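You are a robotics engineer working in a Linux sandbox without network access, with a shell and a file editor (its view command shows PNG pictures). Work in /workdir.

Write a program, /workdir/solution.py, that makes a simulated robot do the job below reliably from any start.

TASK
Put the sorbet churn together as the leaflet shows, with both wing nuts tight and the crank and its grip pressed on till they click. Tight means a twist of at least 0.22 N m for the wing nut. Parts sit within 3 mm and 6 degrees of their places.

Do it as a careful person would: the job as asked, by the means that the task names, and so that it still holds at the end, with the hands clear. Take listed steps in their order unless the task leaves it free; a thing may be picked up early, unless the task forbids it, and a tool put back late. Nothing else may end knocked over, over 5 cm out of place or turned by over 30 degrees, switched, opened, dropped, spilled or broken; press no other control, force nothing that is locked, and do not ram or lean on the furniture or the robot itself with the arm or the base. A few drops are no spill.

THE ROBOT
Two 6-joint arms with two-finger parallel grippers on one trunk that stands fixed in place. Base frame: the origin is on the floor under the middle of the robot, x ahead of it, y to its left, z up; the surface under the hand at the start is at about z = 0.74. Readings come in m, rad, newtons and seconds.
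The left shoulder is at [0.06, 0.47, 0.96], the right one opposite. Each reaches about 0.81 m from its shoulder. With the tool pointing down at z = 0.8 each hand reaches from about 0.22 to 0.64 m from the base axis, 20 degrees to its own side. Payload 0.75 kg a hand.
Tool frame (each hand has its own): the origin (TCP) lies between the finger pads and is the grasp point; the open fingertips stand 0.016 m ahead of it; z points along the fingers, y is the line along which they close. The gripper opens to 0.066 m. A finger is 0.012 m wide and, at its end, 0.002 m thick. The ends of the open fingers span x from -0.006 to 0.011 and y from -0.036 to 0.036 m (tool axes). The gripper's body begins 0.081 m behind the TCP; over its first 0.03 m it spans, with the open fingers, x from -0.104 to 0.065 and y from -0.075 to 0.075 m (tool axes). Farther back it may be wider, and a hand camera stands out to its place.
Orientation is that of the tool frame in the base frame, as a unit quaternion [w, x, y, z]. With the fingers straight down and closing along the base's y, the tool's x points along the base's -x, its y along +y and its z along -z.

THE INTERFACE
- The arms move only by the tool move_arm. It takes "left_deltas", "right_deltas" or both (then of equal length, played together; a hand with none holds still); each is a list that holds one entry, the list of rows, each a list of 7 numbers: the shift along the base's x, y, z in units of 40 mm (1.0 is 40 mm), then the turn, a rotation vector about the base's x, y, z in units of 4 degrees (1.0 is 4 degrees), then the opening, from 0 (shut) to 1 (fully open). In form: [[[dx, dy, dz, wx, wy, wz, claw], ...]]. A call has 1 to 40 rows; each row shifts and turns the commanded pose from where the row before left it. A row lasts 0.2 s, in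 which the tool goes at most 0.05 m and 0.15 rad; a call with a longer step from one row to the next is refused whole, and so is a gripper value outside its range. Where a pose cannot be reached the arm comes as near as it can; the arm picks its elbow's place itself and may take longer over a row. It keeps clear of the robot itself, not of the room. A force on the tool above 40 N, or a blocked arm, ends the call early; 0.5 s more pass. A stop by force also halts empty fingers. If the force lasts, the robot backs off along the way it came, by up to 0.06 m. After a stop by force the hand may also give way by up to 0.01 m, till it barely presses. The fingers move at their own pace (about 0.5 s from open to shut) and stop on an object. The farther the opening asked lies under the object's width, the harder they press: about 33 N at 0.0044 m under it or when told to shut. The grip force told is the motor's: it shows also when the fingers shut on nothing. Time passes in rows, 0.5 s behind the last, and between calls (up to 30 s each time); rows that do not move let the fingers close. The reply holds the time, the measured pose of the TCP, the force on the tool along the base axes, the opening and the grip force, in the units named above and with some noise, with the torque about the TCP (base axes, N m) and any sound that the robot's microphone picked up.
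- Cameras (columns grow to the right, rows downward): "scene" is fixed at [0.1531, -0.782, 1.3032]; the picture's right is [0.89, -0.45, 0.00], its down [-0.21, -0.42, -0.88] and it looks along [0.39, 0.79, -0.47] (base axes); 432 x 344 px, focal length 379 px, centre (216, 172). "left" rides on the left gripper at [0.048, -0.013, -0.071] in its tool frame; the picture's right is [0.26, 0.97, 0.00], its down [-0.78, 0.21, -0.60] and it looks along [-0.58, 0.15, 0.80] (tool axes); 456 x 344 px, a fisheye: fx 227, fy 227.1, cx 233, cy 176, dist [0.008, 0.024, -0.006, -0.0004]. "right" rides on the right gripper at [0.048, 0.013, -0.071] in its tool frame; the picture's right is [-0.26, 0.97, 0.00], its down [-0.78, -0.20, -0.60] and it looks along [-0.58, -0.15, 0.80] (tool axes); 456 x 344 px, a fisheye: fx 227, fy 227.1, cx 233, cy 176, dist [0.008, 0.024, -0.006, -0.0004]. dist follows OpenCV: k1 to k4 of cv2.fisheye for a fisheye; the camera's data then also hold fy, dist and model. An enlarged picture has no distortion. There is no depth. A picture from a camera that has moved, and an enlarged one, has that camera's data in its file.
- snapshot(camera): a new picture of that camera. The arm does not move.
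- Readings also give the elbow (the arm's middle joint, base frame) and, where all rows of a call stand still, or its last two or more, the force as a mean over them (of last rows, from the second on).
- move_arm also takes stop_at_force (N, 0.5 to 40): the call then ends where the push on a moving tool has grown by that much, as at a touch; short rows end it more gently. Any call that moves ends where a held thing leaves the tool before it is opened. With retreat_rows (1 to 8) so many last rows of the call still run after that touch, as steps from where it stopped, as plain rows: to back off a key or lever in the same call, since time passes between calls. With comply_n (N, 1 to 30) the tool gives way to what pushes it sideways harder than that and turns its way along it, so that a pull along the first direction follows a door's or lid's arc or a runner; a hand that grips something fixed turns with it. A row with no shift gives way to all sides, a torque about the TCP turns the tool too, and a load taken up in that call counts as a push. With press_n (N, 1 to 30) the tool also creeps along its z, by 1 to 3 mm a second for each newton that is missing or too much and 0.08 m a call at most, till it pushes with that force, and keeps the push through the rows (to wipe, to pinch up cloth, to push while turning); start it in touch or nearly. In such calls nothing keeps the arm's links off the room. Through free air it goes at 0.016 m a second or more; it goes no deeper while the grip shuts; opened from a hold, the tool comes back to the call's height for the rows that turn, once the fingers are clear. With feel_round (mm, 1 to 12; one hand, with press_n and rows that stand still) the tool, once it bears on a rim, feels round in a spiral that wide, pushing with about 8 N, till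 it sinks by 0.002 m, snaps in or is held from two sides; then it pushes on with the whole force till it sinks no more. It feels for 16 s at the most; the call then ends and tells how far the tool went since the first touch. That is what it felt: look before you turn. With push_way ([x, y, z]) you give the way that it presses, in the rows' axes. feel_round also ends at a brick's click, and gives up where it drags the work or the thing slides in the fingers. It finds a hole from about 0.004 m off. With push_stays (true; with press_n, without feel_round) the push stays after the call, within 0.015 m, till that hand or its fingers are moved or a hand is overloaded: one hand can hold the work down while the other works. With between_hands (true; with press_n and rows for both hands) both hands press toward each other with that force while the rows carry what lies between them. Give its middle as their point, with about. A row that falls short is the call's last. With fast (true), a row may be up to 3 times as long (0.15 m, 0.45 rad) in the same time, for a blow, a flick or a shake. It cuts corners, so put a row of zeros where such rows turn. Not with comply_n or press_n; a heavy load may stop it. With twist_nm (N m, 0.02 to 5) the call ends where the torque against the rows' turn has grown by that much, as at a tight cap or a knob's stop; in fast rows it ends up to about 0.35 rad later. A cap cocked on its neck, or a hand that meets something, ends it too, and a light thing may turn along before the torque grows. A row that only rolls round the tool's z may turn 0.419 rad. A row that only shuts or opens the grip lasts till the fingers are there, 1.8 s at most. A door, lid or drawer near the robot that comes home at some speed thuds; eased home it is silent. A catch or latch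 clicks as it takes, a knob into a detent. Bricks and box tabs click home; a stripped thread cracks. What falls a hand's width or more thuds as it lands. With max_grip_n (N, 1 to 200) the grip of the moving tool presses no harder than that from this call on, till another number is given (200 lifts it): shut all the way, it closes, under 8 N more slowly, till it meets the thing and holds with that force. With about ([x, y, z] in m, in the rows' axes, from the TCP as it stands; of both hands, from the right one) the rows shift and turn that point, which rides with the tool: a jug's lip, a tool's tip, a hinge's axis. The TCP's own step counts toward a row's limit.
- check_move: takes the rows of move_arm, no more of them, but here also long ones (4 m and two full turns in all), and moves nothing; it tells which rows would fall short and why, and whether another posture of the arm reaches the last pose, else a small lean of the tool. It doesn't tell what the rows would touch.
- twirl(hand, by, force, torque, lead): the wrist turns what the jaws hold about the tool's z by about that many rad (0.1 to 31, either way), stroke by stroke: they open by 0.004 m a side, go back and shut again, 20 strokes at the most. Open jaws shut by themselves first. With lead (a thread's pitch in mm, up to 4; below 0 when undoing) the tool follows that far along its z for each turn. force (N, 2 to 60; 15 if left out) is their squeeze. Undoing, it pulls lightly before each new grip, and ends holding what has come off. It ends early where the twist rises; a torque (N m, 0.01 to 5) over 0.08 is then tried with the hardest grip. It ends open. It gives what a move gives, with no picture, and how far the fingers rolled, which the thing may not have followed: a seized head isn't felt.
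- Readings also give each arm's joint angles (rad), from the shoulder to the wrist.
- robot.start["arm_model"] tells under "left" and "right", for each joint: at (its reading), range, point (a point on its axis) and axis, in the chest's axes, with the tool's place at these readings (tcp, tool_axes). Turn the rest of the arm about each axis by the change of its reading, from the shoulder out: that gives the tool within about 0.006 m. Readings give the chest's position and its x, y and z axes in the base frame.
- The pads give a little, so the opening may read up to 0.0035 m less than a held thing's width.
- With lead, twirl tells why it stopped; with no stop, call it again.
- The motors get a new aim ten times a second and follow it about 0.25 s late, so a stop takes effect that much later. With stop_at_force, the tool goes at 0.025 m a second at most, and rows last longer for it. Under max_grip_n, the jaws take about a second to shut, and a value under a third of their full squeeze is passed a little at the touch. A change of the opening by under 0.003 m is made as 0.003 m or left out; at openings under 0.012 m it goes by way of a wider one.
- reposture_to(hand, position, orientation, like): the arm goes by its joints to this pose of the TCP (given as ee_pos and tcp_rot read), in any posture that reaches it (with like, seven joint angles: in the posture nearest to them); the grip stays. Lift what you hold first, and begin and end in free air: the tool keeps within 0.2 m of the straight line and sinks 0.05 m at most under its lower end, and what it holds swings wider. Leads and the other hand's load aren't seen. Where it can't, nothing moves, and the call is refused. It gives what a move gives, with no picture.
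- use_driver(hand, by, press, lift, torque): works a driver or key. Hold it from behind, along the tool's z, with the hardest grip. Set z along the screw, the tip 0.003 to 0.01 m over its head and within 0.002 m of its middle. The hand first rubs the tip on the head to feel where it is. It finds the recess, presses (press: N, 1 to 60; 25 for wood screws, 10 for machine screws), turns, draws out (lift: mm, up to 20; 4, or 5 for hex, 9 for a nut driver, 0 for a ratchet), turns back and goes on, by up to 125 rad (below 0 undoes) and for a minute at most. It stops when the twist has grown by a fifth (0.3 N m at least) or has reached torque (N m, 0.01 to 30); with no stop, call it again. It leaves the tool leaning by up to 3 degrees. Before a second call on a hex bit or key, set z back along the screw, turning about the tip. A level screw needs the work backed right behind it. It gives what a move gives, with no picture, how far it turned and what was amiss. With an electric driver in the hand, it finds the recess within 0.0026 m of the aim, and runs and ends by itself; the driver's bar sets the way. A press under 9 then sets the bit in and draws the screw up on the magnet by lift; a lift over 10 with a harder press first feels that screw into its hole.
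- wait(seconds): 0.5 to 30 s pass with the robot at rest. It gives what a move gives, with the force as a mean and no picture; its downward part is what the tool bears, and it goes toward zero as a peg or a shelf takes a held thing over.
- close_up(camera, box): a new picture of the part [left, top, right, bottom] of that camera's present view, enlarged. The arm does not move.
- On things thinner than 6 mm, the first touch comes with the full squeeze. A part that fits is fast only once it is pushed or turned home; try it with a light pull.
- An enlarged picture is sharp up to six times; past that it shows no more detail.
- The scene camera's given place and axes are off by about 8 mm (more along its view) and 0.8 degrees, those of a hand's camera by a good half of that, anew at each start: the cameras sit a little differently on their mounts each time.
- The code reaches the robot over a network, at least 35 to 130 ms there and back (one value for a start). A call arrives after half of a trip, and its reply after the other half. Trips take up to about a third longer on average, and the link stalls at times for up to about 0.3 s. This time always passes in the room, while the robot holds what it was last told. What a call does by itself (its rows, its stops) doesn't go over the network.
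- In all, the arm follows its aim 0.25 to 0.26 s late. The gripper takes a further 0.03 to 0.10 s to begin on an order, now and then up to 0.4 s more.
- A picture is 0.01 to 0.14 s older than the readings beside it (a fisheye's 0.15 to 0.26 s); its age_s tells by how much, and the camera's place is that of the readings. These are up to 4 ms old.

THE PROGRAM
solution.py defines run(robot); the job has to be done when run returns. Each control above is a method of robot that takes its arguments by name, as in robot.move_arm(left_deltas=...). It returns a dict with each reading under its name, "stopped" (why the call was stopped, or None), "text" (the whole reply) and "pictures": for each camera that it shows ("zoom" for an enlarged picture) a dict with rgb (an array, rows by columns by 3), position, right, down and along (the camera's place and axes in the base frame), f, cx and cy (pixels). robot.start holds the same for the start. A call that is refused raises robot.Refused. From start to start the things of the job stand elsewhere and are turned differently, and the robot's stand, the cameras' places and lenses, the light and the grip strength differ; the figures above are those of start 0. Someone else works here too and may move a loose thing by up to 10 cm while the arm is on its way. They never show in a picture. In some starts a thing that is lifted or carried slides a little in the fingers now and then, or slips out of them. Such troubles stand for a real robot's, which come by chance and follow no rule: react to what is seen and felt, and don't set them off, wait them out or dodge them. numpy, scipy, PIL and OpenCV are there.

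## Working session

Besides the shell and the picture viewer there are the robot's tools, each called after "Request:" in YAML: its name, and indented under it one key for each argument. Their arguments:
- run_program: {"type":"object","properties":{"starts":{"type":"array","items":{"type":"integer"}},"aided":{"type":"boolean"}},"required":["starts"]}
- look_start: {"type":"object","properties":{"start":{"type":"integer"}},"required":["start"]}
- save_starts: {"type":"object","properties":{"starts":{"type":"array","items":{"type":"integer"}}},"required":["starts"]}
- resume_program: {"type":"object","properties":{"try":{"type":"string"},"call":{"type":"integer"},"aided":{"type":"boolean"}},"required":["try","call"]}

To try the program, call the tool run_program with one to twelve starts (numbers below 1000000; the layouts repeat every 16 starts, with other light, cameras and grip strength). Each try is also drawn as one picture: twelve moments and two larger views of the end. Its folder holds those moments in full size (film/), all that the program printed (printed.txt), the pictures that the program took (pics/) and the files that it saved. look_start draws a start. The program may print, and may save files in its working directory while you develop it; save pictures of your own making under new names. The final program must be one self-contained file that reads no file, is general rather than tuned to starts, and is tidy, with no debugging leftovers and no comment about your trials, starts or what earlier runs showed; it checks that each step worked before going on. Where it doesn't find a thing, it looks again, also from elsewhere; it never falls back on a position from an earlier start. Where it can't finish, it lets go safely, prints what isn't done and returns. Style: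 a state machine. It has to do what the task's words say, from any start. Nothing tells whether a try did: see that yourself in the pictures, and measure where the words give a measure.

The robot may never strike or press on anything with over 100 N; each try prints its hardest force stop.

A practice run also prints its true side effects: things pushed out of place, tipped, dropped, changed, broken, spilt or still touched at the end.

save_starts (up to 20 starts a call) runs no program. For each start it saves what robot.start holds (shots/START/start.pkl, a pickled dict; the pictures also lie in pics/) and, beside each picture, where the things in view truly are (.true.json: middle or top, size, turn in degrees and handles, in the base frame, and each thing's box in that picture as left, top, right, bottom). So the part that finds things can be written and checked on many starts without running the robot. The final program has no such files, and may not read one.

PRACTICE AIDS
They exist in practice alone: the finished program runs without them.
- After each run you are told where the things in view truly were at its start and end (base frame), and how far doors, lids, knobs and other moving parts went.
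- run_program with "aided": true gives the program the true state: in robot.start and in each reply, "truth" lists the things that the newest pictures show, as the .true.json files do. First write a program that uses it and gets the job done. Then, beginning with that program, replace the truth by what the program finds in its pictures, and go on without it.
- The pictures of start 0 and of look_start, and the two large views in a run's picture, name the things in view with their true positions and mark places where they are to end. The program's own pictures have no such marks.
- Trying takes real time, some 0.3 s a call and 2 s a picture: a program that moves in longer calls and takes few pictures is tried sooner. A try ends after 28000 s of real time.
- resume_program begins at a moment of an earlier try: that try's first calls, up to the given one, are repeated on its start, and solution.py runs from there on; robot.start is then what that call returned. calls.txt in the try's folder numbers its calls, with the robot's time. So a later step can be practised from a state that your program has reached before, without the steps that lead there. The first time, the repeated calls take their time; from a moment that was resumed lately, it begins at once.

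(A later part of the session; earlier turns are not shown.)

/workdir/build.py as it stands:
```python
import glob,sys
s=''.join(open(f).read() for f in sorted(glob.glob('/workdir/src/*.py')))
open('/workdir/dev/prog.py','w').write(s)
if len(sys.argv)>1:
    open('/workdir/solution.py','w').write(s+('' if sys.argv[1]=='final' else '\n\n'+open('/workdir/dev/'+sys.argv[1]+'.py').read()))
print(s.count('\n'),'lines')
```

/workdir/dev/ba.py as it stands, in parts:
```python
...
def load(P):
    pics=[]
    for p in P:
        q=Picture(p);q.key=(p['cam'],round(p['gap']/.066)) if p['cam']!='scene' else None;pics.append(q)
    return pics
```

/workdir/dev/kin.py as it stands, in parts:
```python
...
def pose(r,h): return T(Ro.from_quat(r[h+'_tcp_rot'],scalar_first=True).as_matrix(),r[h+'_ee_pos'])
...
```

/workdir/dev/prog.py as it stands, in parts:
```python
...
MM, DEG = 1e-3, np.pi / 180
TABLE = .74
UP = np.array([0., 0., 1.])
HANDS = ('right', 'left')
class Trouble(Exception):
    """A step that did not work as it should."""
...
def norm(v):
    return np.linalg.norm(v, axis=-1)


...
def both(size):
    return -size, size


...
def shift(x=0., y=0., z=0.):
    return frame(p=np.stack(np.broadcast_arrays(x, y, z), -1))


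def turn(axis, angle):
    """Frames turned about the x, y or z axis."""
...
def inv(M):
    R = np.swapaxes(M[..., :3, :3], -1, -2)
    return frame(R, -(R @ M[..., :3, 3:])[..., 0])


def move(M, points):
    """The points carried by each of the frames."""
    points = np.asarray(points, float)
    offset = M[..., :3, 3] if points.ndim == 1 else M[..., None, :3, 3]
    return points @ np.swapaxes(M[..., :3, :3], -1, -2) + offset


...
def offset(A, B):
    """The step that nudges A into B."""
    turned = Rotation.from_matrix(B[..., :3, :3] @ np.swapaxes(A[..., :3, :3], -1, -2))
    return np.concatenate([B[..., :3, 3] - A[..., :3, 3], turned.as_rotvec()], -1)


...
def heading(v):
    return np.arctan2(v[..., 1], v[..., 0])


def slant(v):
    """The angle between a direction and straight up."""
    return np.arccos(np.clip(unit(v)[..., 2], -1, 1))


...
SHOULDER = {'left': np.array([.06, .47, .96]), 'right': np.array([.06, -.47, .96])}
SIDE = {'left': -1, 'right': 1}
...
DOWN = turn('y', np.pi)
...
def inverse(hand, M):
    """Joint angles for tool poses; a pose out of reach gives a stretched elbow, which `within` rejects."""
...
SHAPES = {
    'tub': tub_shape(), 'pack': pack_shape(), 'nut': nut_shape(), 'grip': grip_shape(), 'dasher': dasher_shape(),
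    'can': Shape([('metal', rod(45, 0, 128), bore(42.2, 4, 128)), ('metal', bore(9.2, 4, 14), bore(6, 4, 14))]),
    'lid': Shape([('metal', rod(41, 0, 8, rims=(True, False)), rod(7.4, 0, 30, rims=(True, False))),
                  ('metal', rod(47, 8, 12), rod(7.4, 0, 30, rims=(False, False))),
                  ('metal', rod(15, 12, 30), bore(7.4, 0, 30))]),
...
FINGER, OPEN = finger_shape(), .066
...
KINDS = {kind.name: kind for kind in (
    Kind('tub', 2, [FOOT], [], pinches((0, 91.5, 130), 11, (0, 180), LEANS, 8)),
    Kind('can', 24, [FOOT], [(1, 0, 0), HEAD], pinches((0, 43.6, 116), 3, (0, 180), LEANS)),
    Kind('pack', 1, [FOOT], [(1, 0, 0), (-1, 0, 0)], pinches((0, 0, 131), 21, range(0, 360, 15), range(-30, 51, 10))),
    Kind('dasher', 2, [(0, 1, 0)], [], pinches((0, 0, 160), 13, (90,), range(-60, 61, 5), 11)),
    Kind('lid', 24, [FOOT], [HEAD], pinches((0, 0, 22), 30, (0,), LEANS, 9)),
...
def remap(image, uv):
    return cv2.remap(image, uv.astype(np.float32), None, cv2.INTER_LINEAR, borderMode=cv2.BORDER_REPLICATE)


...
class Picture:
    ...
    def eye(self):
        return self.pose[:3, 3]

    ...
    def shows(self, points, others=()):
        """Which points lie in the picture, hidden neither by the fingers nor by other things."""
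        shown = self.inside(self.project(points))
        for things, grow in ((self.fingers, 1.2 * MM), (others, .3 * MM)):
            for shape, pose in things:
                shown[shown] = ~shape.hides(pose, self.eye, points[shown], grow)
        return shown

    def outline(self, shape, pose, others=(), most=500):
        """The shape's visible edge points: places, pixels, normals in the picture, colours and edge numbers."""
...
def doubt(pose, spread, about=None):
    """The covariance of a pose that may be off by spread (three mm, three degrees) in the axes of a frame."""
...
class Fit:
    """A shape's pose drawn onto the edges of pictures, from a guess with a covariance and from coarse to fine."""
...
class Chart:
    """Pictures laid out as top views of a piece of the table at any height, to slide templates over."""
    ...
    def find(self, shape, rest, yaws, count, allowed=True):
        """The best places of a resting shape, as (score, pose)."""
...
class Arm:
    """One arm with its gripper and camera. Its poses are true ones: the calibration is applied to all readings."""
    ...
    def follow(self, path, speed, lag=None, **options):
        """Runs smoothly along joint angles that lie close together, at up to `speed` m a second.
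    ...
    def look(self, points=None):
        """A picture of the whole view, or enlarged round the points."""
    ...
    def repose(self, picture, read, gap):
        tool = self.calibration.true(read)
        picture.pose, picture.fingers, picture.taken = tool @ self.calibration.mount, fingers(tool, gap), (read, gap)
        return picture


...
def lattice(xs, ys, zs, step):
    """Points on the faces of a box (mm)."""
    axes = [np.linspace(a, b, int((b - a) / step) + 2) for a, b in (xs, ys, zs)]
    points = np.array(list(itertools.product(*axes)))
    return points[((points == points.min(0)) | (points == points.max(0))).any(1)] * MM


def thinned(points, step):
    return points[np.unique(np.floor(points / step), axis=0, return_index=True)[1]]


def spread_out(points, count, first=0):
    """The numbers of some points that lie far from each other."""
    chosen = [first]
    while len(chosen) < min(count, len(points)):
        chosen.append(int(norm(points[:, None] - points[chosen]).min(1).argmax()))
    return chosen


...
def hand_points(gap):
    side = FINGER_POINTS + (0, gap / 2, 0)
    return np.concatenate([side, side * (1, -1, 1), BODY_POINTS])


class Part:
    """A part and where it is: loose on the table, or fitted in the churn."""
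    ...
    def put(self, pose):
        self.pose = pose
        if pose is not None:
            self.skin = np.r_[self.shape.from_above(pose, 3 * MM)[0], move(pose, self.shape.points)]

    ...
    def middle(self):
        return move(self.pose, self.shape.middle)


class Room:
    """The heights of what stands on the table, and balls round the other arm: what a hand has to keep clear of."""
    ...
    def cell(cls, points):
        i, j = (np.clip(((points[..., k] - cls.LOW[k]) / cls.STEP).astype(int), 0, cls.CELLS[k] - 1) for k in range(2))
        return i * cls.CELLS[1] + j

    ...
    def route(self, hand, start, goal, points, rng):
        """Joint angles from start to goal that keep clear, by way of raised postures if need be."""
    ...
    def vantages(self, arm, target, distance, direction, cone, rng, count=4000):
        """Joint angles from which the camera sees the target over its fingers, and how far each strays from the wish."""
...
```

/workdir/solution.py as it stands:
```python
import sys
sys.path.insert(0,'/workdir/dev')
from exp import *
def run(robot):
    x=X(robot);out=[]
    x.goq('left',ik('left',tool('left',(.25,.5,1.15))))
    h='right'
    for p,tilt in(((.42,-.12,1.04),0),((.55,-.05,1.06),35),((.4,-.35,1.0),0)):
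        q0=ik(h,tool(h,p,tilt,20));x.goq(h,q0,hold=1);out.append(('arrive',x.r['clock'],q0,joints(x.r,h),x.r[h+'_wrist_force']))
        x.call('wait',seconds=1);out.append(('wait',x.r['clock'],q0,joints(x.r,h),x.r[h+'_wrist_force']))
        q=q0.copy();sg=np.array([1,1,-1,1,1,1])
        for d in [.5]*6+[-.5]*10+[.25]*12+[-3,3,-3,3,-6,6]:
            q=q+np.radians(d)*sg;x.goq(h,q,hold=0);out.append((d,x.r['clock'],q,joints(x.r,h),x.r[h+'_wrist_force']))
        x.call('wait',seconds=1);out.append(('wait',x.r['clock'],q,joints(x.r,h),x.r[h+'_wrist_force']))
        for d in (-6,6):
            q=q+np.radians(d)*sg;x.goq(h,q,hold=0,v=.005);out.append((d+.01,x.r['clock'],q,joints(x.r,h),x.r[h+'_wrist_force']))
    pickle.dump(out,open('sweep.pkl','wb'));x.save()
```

```bash
cd /workdir; cat > src/f_bench.py <<'E'


# ------------------------------------------------------------------------------------------------------- bench

ON_TABLE = (8, 8, .7, .2, .2, 10)
LEAST_QUALITY = {'tub': .3, 'can': .3, 'pack': .25, 'dasher': .25, 'lid': .25, 'bridge': .25, 'bush': .3, 'nut': .3,
                 'crank': .25, 'grip': .22}
OVERVIEW = {'right': ((.3, -.05), (.3, -.25), (.3, -.47), (.5, -.45), (.68, -.38), (.5, -.25), (.64, -.15)),
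            'left': ((.33, .12), (.55, .2), (.55, .42), (.33, .38))}


class Lost(Trouble):
    """A part is not where it was."""

    def __init__(self, part):
        super().__init__(f'the {part.name} is not where it was')
        self.part = part


class Bench:
    """The arms, the table and the parts on it, with the skills of looking, fetching and setting down."""

    def __init__(self, robot):
        self.rng = np.random.default_rng(0)
        self.arms = {hand: Arm(robot, hand) for hand in HANDS}
        self.parts = [Part(name) for name in ('tub', 'pack', 'pack', 'pack', 'pack', 'can', 'lid', 'bridge', 'dasher',
                                              'crank', 'grip', 'bush', 'nut', 'nut')]
        self.tub = self.parts[0]
        x = Room.PLACES[..., 0]
        self.bare, self.front = None, None
        self.ground = self.with_robot(TABLE + np.where(x > .6, .27, .21))

    @staticmethod
    def with_robot(heights):
        places = Room.PLACES
        heights = np.where((places[..., 0] < .1) & (abs(places[..., 1]) < .25), 1.6, heights)
        for shoulder in SHOULDER.values():
            heights = np.where(norm(places - shoulder[:2]) < .09, shoulder[2] + .03, heights)
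        return np.float32(heights)

    def named(self, name):
        return [part for part in self.parts if part.name == name]

    def standing(self, *but):
        """The parts whose place is known and that are in no hand."""
        held = [arm.load.part for arm in self.arms.values() if arm.load]
        return [part for part in self.parts if part.pose is not None and part not in (*but, *held)]

    def others(self, *but):
        """The (shape, pose) of all that may hide something."""
        return [(part.shape, part.pose) for part in self.standing(*but)] + [
            (arm.load.part.shape, arm.tool @ arm.load.pose) for arm in self.arms.values()
            if arm.load and arm.load.part not in but]

    def room(self, *but, arms=False):
        return Room(self.ground, [part.skin for part in self.standing(*but)], list(self.arms.values()) if arms else ())

    # ---- moving

    def travel(self, arm, q):
        points = hand_points(arm.gap)
        if arm.load:
            points = np.r_[points, move(arm.load.pose, thinned(arm.load.part.shape.points, .01))]
        path = self.room(arms=True).route(arm.hand, arm.q, q, points, self.rng)
        arm.follow(path, .15 if arm.load else .19, lag=np.r_[UP * 5 * MM, 0, 0, 0])

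    def park(self, arm):
        """Takes an arm up and out of the other's way."""
        q = inverse(arm.hand, shift(.2, -.68 * SIDE[arm.hand], 1.14) @ turn('z', -SIDE[arm.hand]) @ DOWN)
        if abs(arm.q - q)[:3].max() > .1:
            self.travel(arm, q)

    def use(self, hand):
        for other in self.arms.values():
            if other.hand != hand:
                self.park(other)
        return self.arms[hand]

    def nearest(self, point):
        return self.use('left' if point[1] > .06 else 'right')

    def aim(self, arm, target, distance, direction=UP, cone=.35):
        """Brings a camera to look at the target."""
        q, stray = self.room(arms=True).vantages(arm, target, distance, direction, cone, self.rng)
        self.travel(arm, q[(stray + .5 * norm((q - arm.q) * (1, 1, 1, 1, 1, .7))).argmin()])

    # ---- calibrating and finding

    def calibrate(self):
        """Finds the tub, and learns each arm's errors from views of it."""
        sightings, pictures = {arm.calibration: [] for arm in self.arms.values()}, []
        for hand in HANDS:
            arm = self.use(hand)
            inward = np.array([-.45, -.4 * SIDE[hand], 1])
            for y in (0, -.15, .15, -.3, .3):
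                if self.tub.pose is None:
                    self.aim(arm, np.array([.52, y, TABLE + .1]), .42, inward)
                    self.sight_tub(arm, sightings)
            if self.tub.pose is None:
                raise Trouble('the tub is not to be seen')
            q, stray = self.room(arms=True).vantages(arm, self.tub.middle, .32, inward, .8, self.rng)
            q = q[stray < max(1.5, np.quantile(stray, .3))]
            q = q[spread_out(q * (1, 1, 1, 1, 1, .6), 7, norm(q - arm.q).argmin())]
            for posture in sorted(q, key=lambda posture: posture[5] * np.sign(-arm.q[5] + 1e-9)):
                self.travel(arm, posture)
                self.sight_tub(arm, sightings)
            if len(sightings[arm.calibration]) < 4:
                raise Trouble(f'the {hand} arm could not be calibrated')
            pictures += [(arm, picture) for picture in self.overview(arm)]
        return [arm.repose(picture, *picture.taken) for arm, picture in pictures]

    def sight_tub(self, arm, sightings):
        tub, picture = self.tub, arm.look()
        if tub.pose is None:
            chart, yaws = Chart([picture], (.25, -.4), (.85, .4)), tub.kind.yaws(np.eye(4))
        else:
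            chart = Chart([picture], tub.pose[:2, 3] - .19, tub.pose[:2, 3] + .19)
            yaws = heading(tub.pose[:, 0]) + np.array([-6, 0, 6]) * DEG
        for _, guess in chart.find(tub.shape, np.eye(4), yaws, 1):
            wide = doubt(guess, (10, 10, 10, 3, 3, 5))
            fit = Fit(tub.shape, guess, wide, [picture], coarse=6 * MM, fine=1.5 * MM)
            closer = arm.look(move(fit.pose, tub.shape.points))
            fit = Fit(tub.shape, fit.pose, wide, [picture, closer], coarse=1.5 * MM)
            if fit.quality > LEAST_QUALITY['tub']:
                axes = np.kron(np.eye(2), picture.pose[:3, :3])
                spread = axes.T @ (fit.covariance + doubt(fit.pose, (.5, .5, .5, .1, .1, .1), picture.pose)) @ axes
                sightings[arm.calibration].append(
                    (arm.read, inv(picture.pose) @ fit.pose, np.linalg.cholesky(np.linalg.inv(spread)).T))
                tub.put(calibrate(sightings, guess if tub.pose is None else tub.pose))

    def overview(self, arm):
        pictures = []
        for place in OVERVIEW[arm.hand]:
            self.aim(arm, np.array([*place, TABLE]), .36)
            pictures.append(arm.look())
        return pictures

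    def survey(self, pictures):
        """Maps the table, finds all parts on it, and takes whatever else stands there for an obstacle."""
        chart = Chart(pictures, (.1, -.72), (.92, .62))
        cells = ((Room.PLACES - chart.low) / chart.STEP)[..., ::-1]
        bare = cv2.remap(np.uint8(chart.bare()), np.float32(cells), None, cv2.INTER_NEAREST)
        bare = cv2.morphologyEx(bare, cv2.MORPH_OPEN, np.ones((3, 3)))
        x, y = np.moveaxis(Room.PLACES, -1, 0)
        share = bare[:, abs(y[0] + .1) < .35].mean(1)
        self.front = x[np.cumsum(share - .35).argmin() + 1, 0]
        self.bare = (bare > 0) & (x > self.front)
        self.hunt(chart, self.parts[1:], usual=True)
        footprints = np.concatenate([part.skin for part in self.standing()])
        i, j = np.unravel_index(Room.cell(footprints), Room.CELLS)
        among = cv2.fillConvexPoly(np.zeros(Room.CELLS, np.uint8), cv2.convexHull(np.int32(np.c_[j, i])), 1) > 0
        left = y[0, np.cumsum(self.bare[abs(x[:, 0] - self.front - .2) < .18].mean(0) - .2).argmax()]
        unknown = np.uint8(~self.bare & ~among & (x > self.front) & (y < left))
        unknown = cv2.morphologyEx(unknown, cv2.MORPH_OPEN, np.ones((10, 10)))
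        depth = cv2.distanceTransform(unknown, cv2.DIST_L2, 3) * Room.STEP
        self.bare |= among
        self.ground = self.with_robot(TABLE + unknown * np.minimum(.02 + 1.6 * depth, .27))

    def hunt(self, chart, parts, usual):
        """Looks in a chart for the parts whose place is not known."""
        cells = Room.cell(chart.places())
        from_table = cv2.distanceTransform(np.uint8(~self.bare), cv2.DIST_L2, 3).flat[cells] * Room.STEP
        for kind in dict.fromkeys(part.kind for part in parts):
            wanted = [part for part in parts if part.kind is kind and part.pose is None]
            taken = Room(np.zeros(Room.CELLS, np.float32), [part.skin for part in self.standing()]).grown[1][cells] > TABLE
            allowed = ~taken & (from_table < kind.shape.radius) & (chart.places()[..., 0] > self.front)
            found = sorted((candidate for rest in (kind.usual if usual else kind.rests) if wanted
                            for candidate in chart.find(kind.shape, rest, kind.yaws(rest), len(wanted) + 3, allowed)),
                           key=lambda candidate: -candidate[0])
            places = [move(pose, kind.shape.middle) for _, pose in found]
            tried = []
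            for place in places:
                if wanted and len(tried) < 6 and all(norm(place - other) > .025 for other in tried):
                    tried.append(place)
                    guesses = [pose for (_, pose), other in zip(found, places) if norm(place - other) <= .025]
                    fit = self.confirm(kind, guesses, chart.pictures)
                    if fit.quality > LEAST_QUALITY[kind.name]:
                        wanted.pop().put(fit.pose)

    def confirm(self, kind, guesses, pictures):
        """The best fit of some guesses: in the pictures at hand for a large part, in a close one for a small part."""
        place = move(guesses[0], kind.shape.middle)
        if kind.shape.radius < .058:
            arm = self.nearest(place)
            self.aim(arm, place, .27)
            pictures = [arm.look(place + lattice(*[both(kind.shape.radius / MM)] * 2, both(10), 30))]
        else:
            pictures = sorted((p for p in pictures if p.shows(place[None])[0]), key=lambda p: slant(p.eye - place))[:4]
        return max((Fit(kind.shape, guess, doubt(guess, ON_TABLE), pictures, self.others()) for guess in guesses),
                   key=lambda fit: fit.quality)
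E
cat > dev/hook.py <<'E'
# ---- development harness
import pickle as _pk, os as _os, sys as _sys, time as _time
np.set_printoptions(precision=1, suppress=True, linewidth=200)
class Tap:
    def __init__(s, rb):
        s.rb=rb; s.n=0; s.start=rb.start; s.Refused=rb.Refused; s.truth=rb.start.get('truth'); s.log=open('log.txt','a',buffering=1); s.r=rb.start
    def __getattr__(s, name):
        def call(**kw):
            s.n+=1
            r=getattr(s.rb,name)(**kw)
            if r.get('truth'): s.truth=r['truth']
            if 'clock' in r and 'left_ee_pos' in r:
                s.r=r
                extra=[l for l in r['text'].split('\n') if l and not l.startswith(('left_','right_','chest','clock','left joint','right joint'))]
                h=kw.get('hand') or ('left' if 'left_deltas' in kw else 'right')
                o={k:v for k,v in kw.items() if 'deltas' not in k}
                if name!='wait' or extra:
                    rows=np.array(kw.get(h+'_deltas',[[[0]*7]])[0])
                    L(f"#{s.n} t{r['clock']:.0f} {name[:4]} {h[0]} {o or ''} n{len(rows)} d{rows[:,:3].sum(0)*40} p{np.array(r[h+'_ee_pos'])*1e3} F{r[h+'_wrist_force']} gap{r[h+'_finger_gap']*1e3:.1f} {r['stopped'] or ''} {extra or ''}")
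            return r
        return call
def L(*a): print(*a,file=_tap.log)
def fmt(v): return np.r_[v[:3]/MM,v[3:]/DEG]
_fit0=Fit.__init__;_nfit=[0]
def _fit(s,shape,guess,cov,pictures,others=(),*a,**k):
    _fit0(s,shape,guess,cov,pictures,others,*a,**k)
    name=[n for n,v in SHAPES.items() if v is shape];name=name[0] if name else 'x';_nfit[0]+=1
    L(f"  fit{_nfit[0]} #{_tap.n} {name} q{s.quality:.2f} n{s.count} d{fmt(offset(guess,s.pose))} sd{fmt(np.sqrt(np.diag(s.covariance)))} at{s.pose[:3,3]/MM}")
    ims=[]
    for p in pictures[:2]:
        im=p.rgb.copy()
        for u in p.outline(shape,s.pose,others)[1]: cv2.circle(im,(int(u[0]*16),int(u[1]*16)),10,(255,0,255),-1,cv2.LINE_AA,4)
        ims.append(cv2.copyMakeBorder(im,0,max(0,456-im.shape[0]),0,0,0)[:456])
    if ims: cv2.imwrite(f'fits/{_nfit[0]:03d}_{name}.jpg',np.hstack(ims)[...,::-1])
    if DUMP and name!='tub' or DUMP==2:
        _pk.dump((name,guess,cov,s.pose,[(p.rgb,p.f,p.lens,p.centre,p.pose,[m for _,m in p.fingers]) for p in pictures],[([n for n,v in SHAPES.items() if v is a][0],b) for a,b in others],a,k),open(f'fits/{_nfit[0]:03d}.pkl','wb'))
Fit.__init__=_fit;DUMP=1
class _P(_pk.Pickler):
    def persistent_id(s,o):
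        if o is _tap: return 'robot'
        if isinstance(o,Kind): return 'K'+o.name
        if isinstance(o,Shape): return 'S'+([n for n,v in SHAPES.items() if v is o]+['finger'])[0]
        if isinstance(o,type) and o.__module__==__name__: return 'C'+o.__name__
class _U(_pk.Unpickler):
    def persistent_load(s,k): return _tap if k=='robot' else KINDS[k[1:]] if k[0]=='K' else SHAPES.get(k[1:],FINGER) if k[0]=='S' else globals()[k[1:]]
def checkpoint(job,tag):
    _P(open(f'ck/{_tap.n}.pkl','wb'),2).dump(job);L(f'== {tag} #{_tap.n} cpu{_time.process_time():.0f}')
def begin(robot):
    global _tap
    for d in('fits','ck'): _os.makedirs(d,exist_ok=True)
    _tap=Tap(robot)
    if robot.start['clock']>0:
        t,n=open('/workdir/resume.txt').read().split();_tap.n=int(n)
        return _tap,_U(open(f'/workdir/runs/{t}/ck/{n}.pkl','rb')).load()
    return _tap,None
TN={'churn tub':'tub','churn can':'can','cold pack':'pack','dasher':'dasher','can lid':'lid','churn bridge':'bridge','brass bush':'bush','wing nut':'nut','crank':'crank','crank grip':'grip'}
def truths(name=None): return [(TN[t['name']],t['centre'],t['yaw'],t['tilt']) for t in _tap.truth or [] if t['name'] in TN and name in(None,TN[t['name']])]
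def showmap(b,name='map.png'):
    r=b.room();im=np.dstack([np.clip((r.heights-TABLE)*900,0,255)]*3).astype(np.uint8);im[b.bare&(r.heights<TABLE+.001)]=(0,90,0)
    cv2.imwrite(name,im[60:290,60:420][::-1,::-1])
E
cat > dev/e1.py <<'E'
exec(open('/workdir/dev/hook.py').read())
def run(robot):
    robot,b=begin(robot)
    b=Bench(robot);pics=b.calibrate();checkpoint((b,pics),'calibrated')
    for a in b.arms.values(): print(a.calibration.errors[:6]/DEG,fmt(a.calibration.errors[6:]))
    b.survey(pics);checkpoint(b,'surveyed');showmap(b)
    print(b.front,[(p.name,None if p.pose is None else (p.middle[:2]/MM).round().astype(int).tolist()) for p in b.parts])
E
python3 build.py e1; python3 -c "import solution"
```

```text
1181 lines
```

Request:
run_program:
  starts: [0,5]
  aided: true

```text
start 0: the program ran to its end; ended at 168 s after 115 calls; force stops 0; side effects: none; picture: runs/010_start0/film.png
truly, at the start (base frame, m): churn tub middle [0.607, 0.059, 0.839], turned -90.0 degrees; churn can middle [0.417, -0.118, 0.804], turned -3.0 degrees; cold pack middle [0.686, -0.181, 0.814], turned 107.0 degrees; cold pack middle [0.411, 0.018, 0.814], turned -108.0 degrees; cold pack middle [0.439, -0.211, 0.814], turned 5.0 degrees; cold pack middle [0.42, 0.164, 0.814], turned -138.0 degrees; dasher middle [0.588, 0.401, 0.747], turned -90.0 degrees; can lid middle [0.563, -0.135, 0.755], turned -84.0 degrees; churn bridge middle [0.532, 0.281, 0.749], turned -178.0 degrees; brass bush middle [0.583, -0.392, 0.751], turned -132.0 degrees; wing nut middle [0.672, -0.357, 0.751], turned -75.0 degrees; wing nut middle [0.379, -0.322, 0.751], turned 75.0 degrees; crank middle [0.584, -0.261, 0.751], turned -126.0 degrees; crank grip middle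 [0.472, -0.304, 0.754], turned -129.0 degrees
truly, at the end (base frame, m): churn tub middle [0.607, 0.059, 0.839], turned -90.0 degrees; churn can middle [0.417, -0.118, 0.804], turned -3.0 degrees; cold pack middle [0.686, -0.181, 0.814], turned 107.0 degrees; cold pack middle [0.411, 0.018, 0.814], turned -108.0 degrees; cold pack middle [0.439, -0.211, 0.814], turned 5.0 degrees; cold pack middle [0.42, 0.164, 0.814], turned -138.0 degrees; dasher middle [0.588, 0.401, 0.747], turned -90.0 degrees; can lid middle [0.563, -0.135, 0.755], turned -84.0 degrees; churn bridge middle [0.532, 0.281, 0.749], turned -178.0 degrees; brass bush middle [0.583, -0.392, 0.751], turned -132.0 degrees; wing nut middle [0.672, -0.357, 0.751], turned -75.0 degrees; wing nut middle [0.379, -0.322, 0.751], turned 75.0 degrees; crank middle [0.584, -0.261, 0.751], turned -126.0 degrees; crank grip middle [0.472, -0.304, 0.754], turned -129.0 degrees; folded blue t-shirt middle [0.531, -0.555, 0.771], turned -89.0 degrees; folded blue t-shirt middle [0.53, -0.563, 0.75], turned -91.0 degrees
[ 0.  -0.4  0.1 -0.4  0.3  4.6] [ 0.1 -1.2 -3.  -0.3  0.1  0.2]
[-1.1 -0.3  0.3  3.6 -0.2 -2.3] [-2.9  0.1 -3.1 -0.2 -0.3  0.1]
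0.134 [('tub', [607, 56]), ('pack', [410, 16]), ('pack', [687, -182]), ('pack', [439, -212]), ('pack', [419, 162]), ('can', [417, -121]), ('lid', [563, -137]), ('bridge', [532, 278]), ('dasher', [587, 399]), ('crank', [582, -262]), ('grip', [470, -305]), ('bush', [581, -393]), ('nut', [378, -322]), ('nut', [671, -357])]

start 5: the program crashed; ended at 168 s after 111 calls; force stops 0; side effects: none; picture: runs/010_start5/film.png
truly, at the start (base frame, m): churn tub middle [0.613, 0.04, 0.839], turned -70.0 degrees; churn can middle [0.41, -0.144, 0.804], turned 168.0 degrees; cold pack middle [0.57, -0.29, 0.814], turned 180.0 degrees; cold pack middle [0.394, -0.026, 0.814], turned -89.0 degrees; cold pack middle [0.43, -0.27, 0.814], turned 0.0 degrees; cold pack middle [0.442, 0.118, 0.814], turned -92.0 degrees; dasher middle [0.614, 0.376, 0.747], turned -107.0 degrees; can lid middle [0.688, -0.192, 0.755], turned -59.0 degrees; churn bridge middle [0.526, 0.233, 0.749], turned 179.0 degrees; brass bush middle [0.582, -0.436, 0.751], turned -101.0 degrees; wing nut middle [0.771, -0.319, 0.751], turned -172.0 degrees; wing nut middle [0.503, -0.437, 0.751], turned -111.0 degrees; crank middle [0.569, -0.358, 0.758], turned -96.0 degrees; crank grip middle [0.395, -0.379, 0.753], turned 169.0 degrees
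truly, at the end (base frame, m): churn tub middle [0.613, 0.04, 0.839], turned -70.0 degrees; churn can middle [0.41, -0.144, 0.804], turned 168.0 degrees; cold pack middle [0.57, -0.29, 0.814], turned 180.0 degrees; cold pack middle [0.394, -0.026, 0.814], turned -89.0 degrees; cold pack middle [0.43, -0.27, 0.814], turned 0.0 degrees; cold pack middle [0.442, 0.118, 0.814], turned -92.0 degrees; dasher middle [0.614, 0.376, 0.747], turned -107.0 degrees; can lid middle [0.688, -0.192, 0.755], turned -59.0 degrees; churn bridge middle [0.526, 0.233, 0.749], turned 179.0 degrees; brass bush middle [0.582, -0.436, 0.751], turned -101.0 degrees; wing nut middle [0.771, -0.319, 0.751], turned -172.0 degrees; wing nut middle [0.503, -0.437, 0.751], turned -111.0 degrees; crank middle [0.569, -0.358, 0.758], turned -96.0 degrees; crank grip middle [0.395, -0.379, 0.753], turned 169.0 degrees; folded blue t-shirt middle [0.531, -0.605, 0.771], turned -89.0 degrees; folded blue t-shirt middle [0.53, -0.613, 0.75], turned -91.0 degrees
[ 1.1  0.1 -0.1 -3.1 -0.8  1.8] [ 2.2  3.1  0.4 -0.1 -0.   0. ]
[ 0.5  0.2 -0.3 -0.6 -1.3  0.1] [ 4.5  0.3  0.4  0.1 -0.4 -0. ]
Traceback (most recent call last):
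  File "solution.py", line 1189, in run
    b.survey(pics);checkpoint(b,'surveyed');showmap(b)
    ~~~~~~~~^^^^^^
  File "solution.py", line 1139, in survey
    self.hunt(chart, self.parts[1:], usual=True)
    ~~~~~~~~~^^^^^^^^^^^^^^^^^^^^^^^^^^^^^^^^^^^
  File "solution.py", line 1167, in hunt
    fit = self.confirm(kind, guesses, chart.pictures)
  File "solution.py", line 1176, in confirm
    self.aim(arm, place, .27)
    ~~~~~~~~^^^^^^^^^^^^^^^^^
  File "solution.py", line 1075, in aim
    q, stray = self.room(arms=True).vantages(arm, target, distance, direction, cone, self.rng)
               ~~~~~~~~~~~~~~~~~~~~~~~~~~~~~^^^^^^^^^^^^^^^^^^^^^^^^^^^^^^^^^^^^^^^^^^^^^^^^^^
  File "solution.py", line 944, in vantages
    raise Trouble(f'the {arm.hand} camera has no place to look from')
<run_path>.Trouble: the right camera has no place to look from
```

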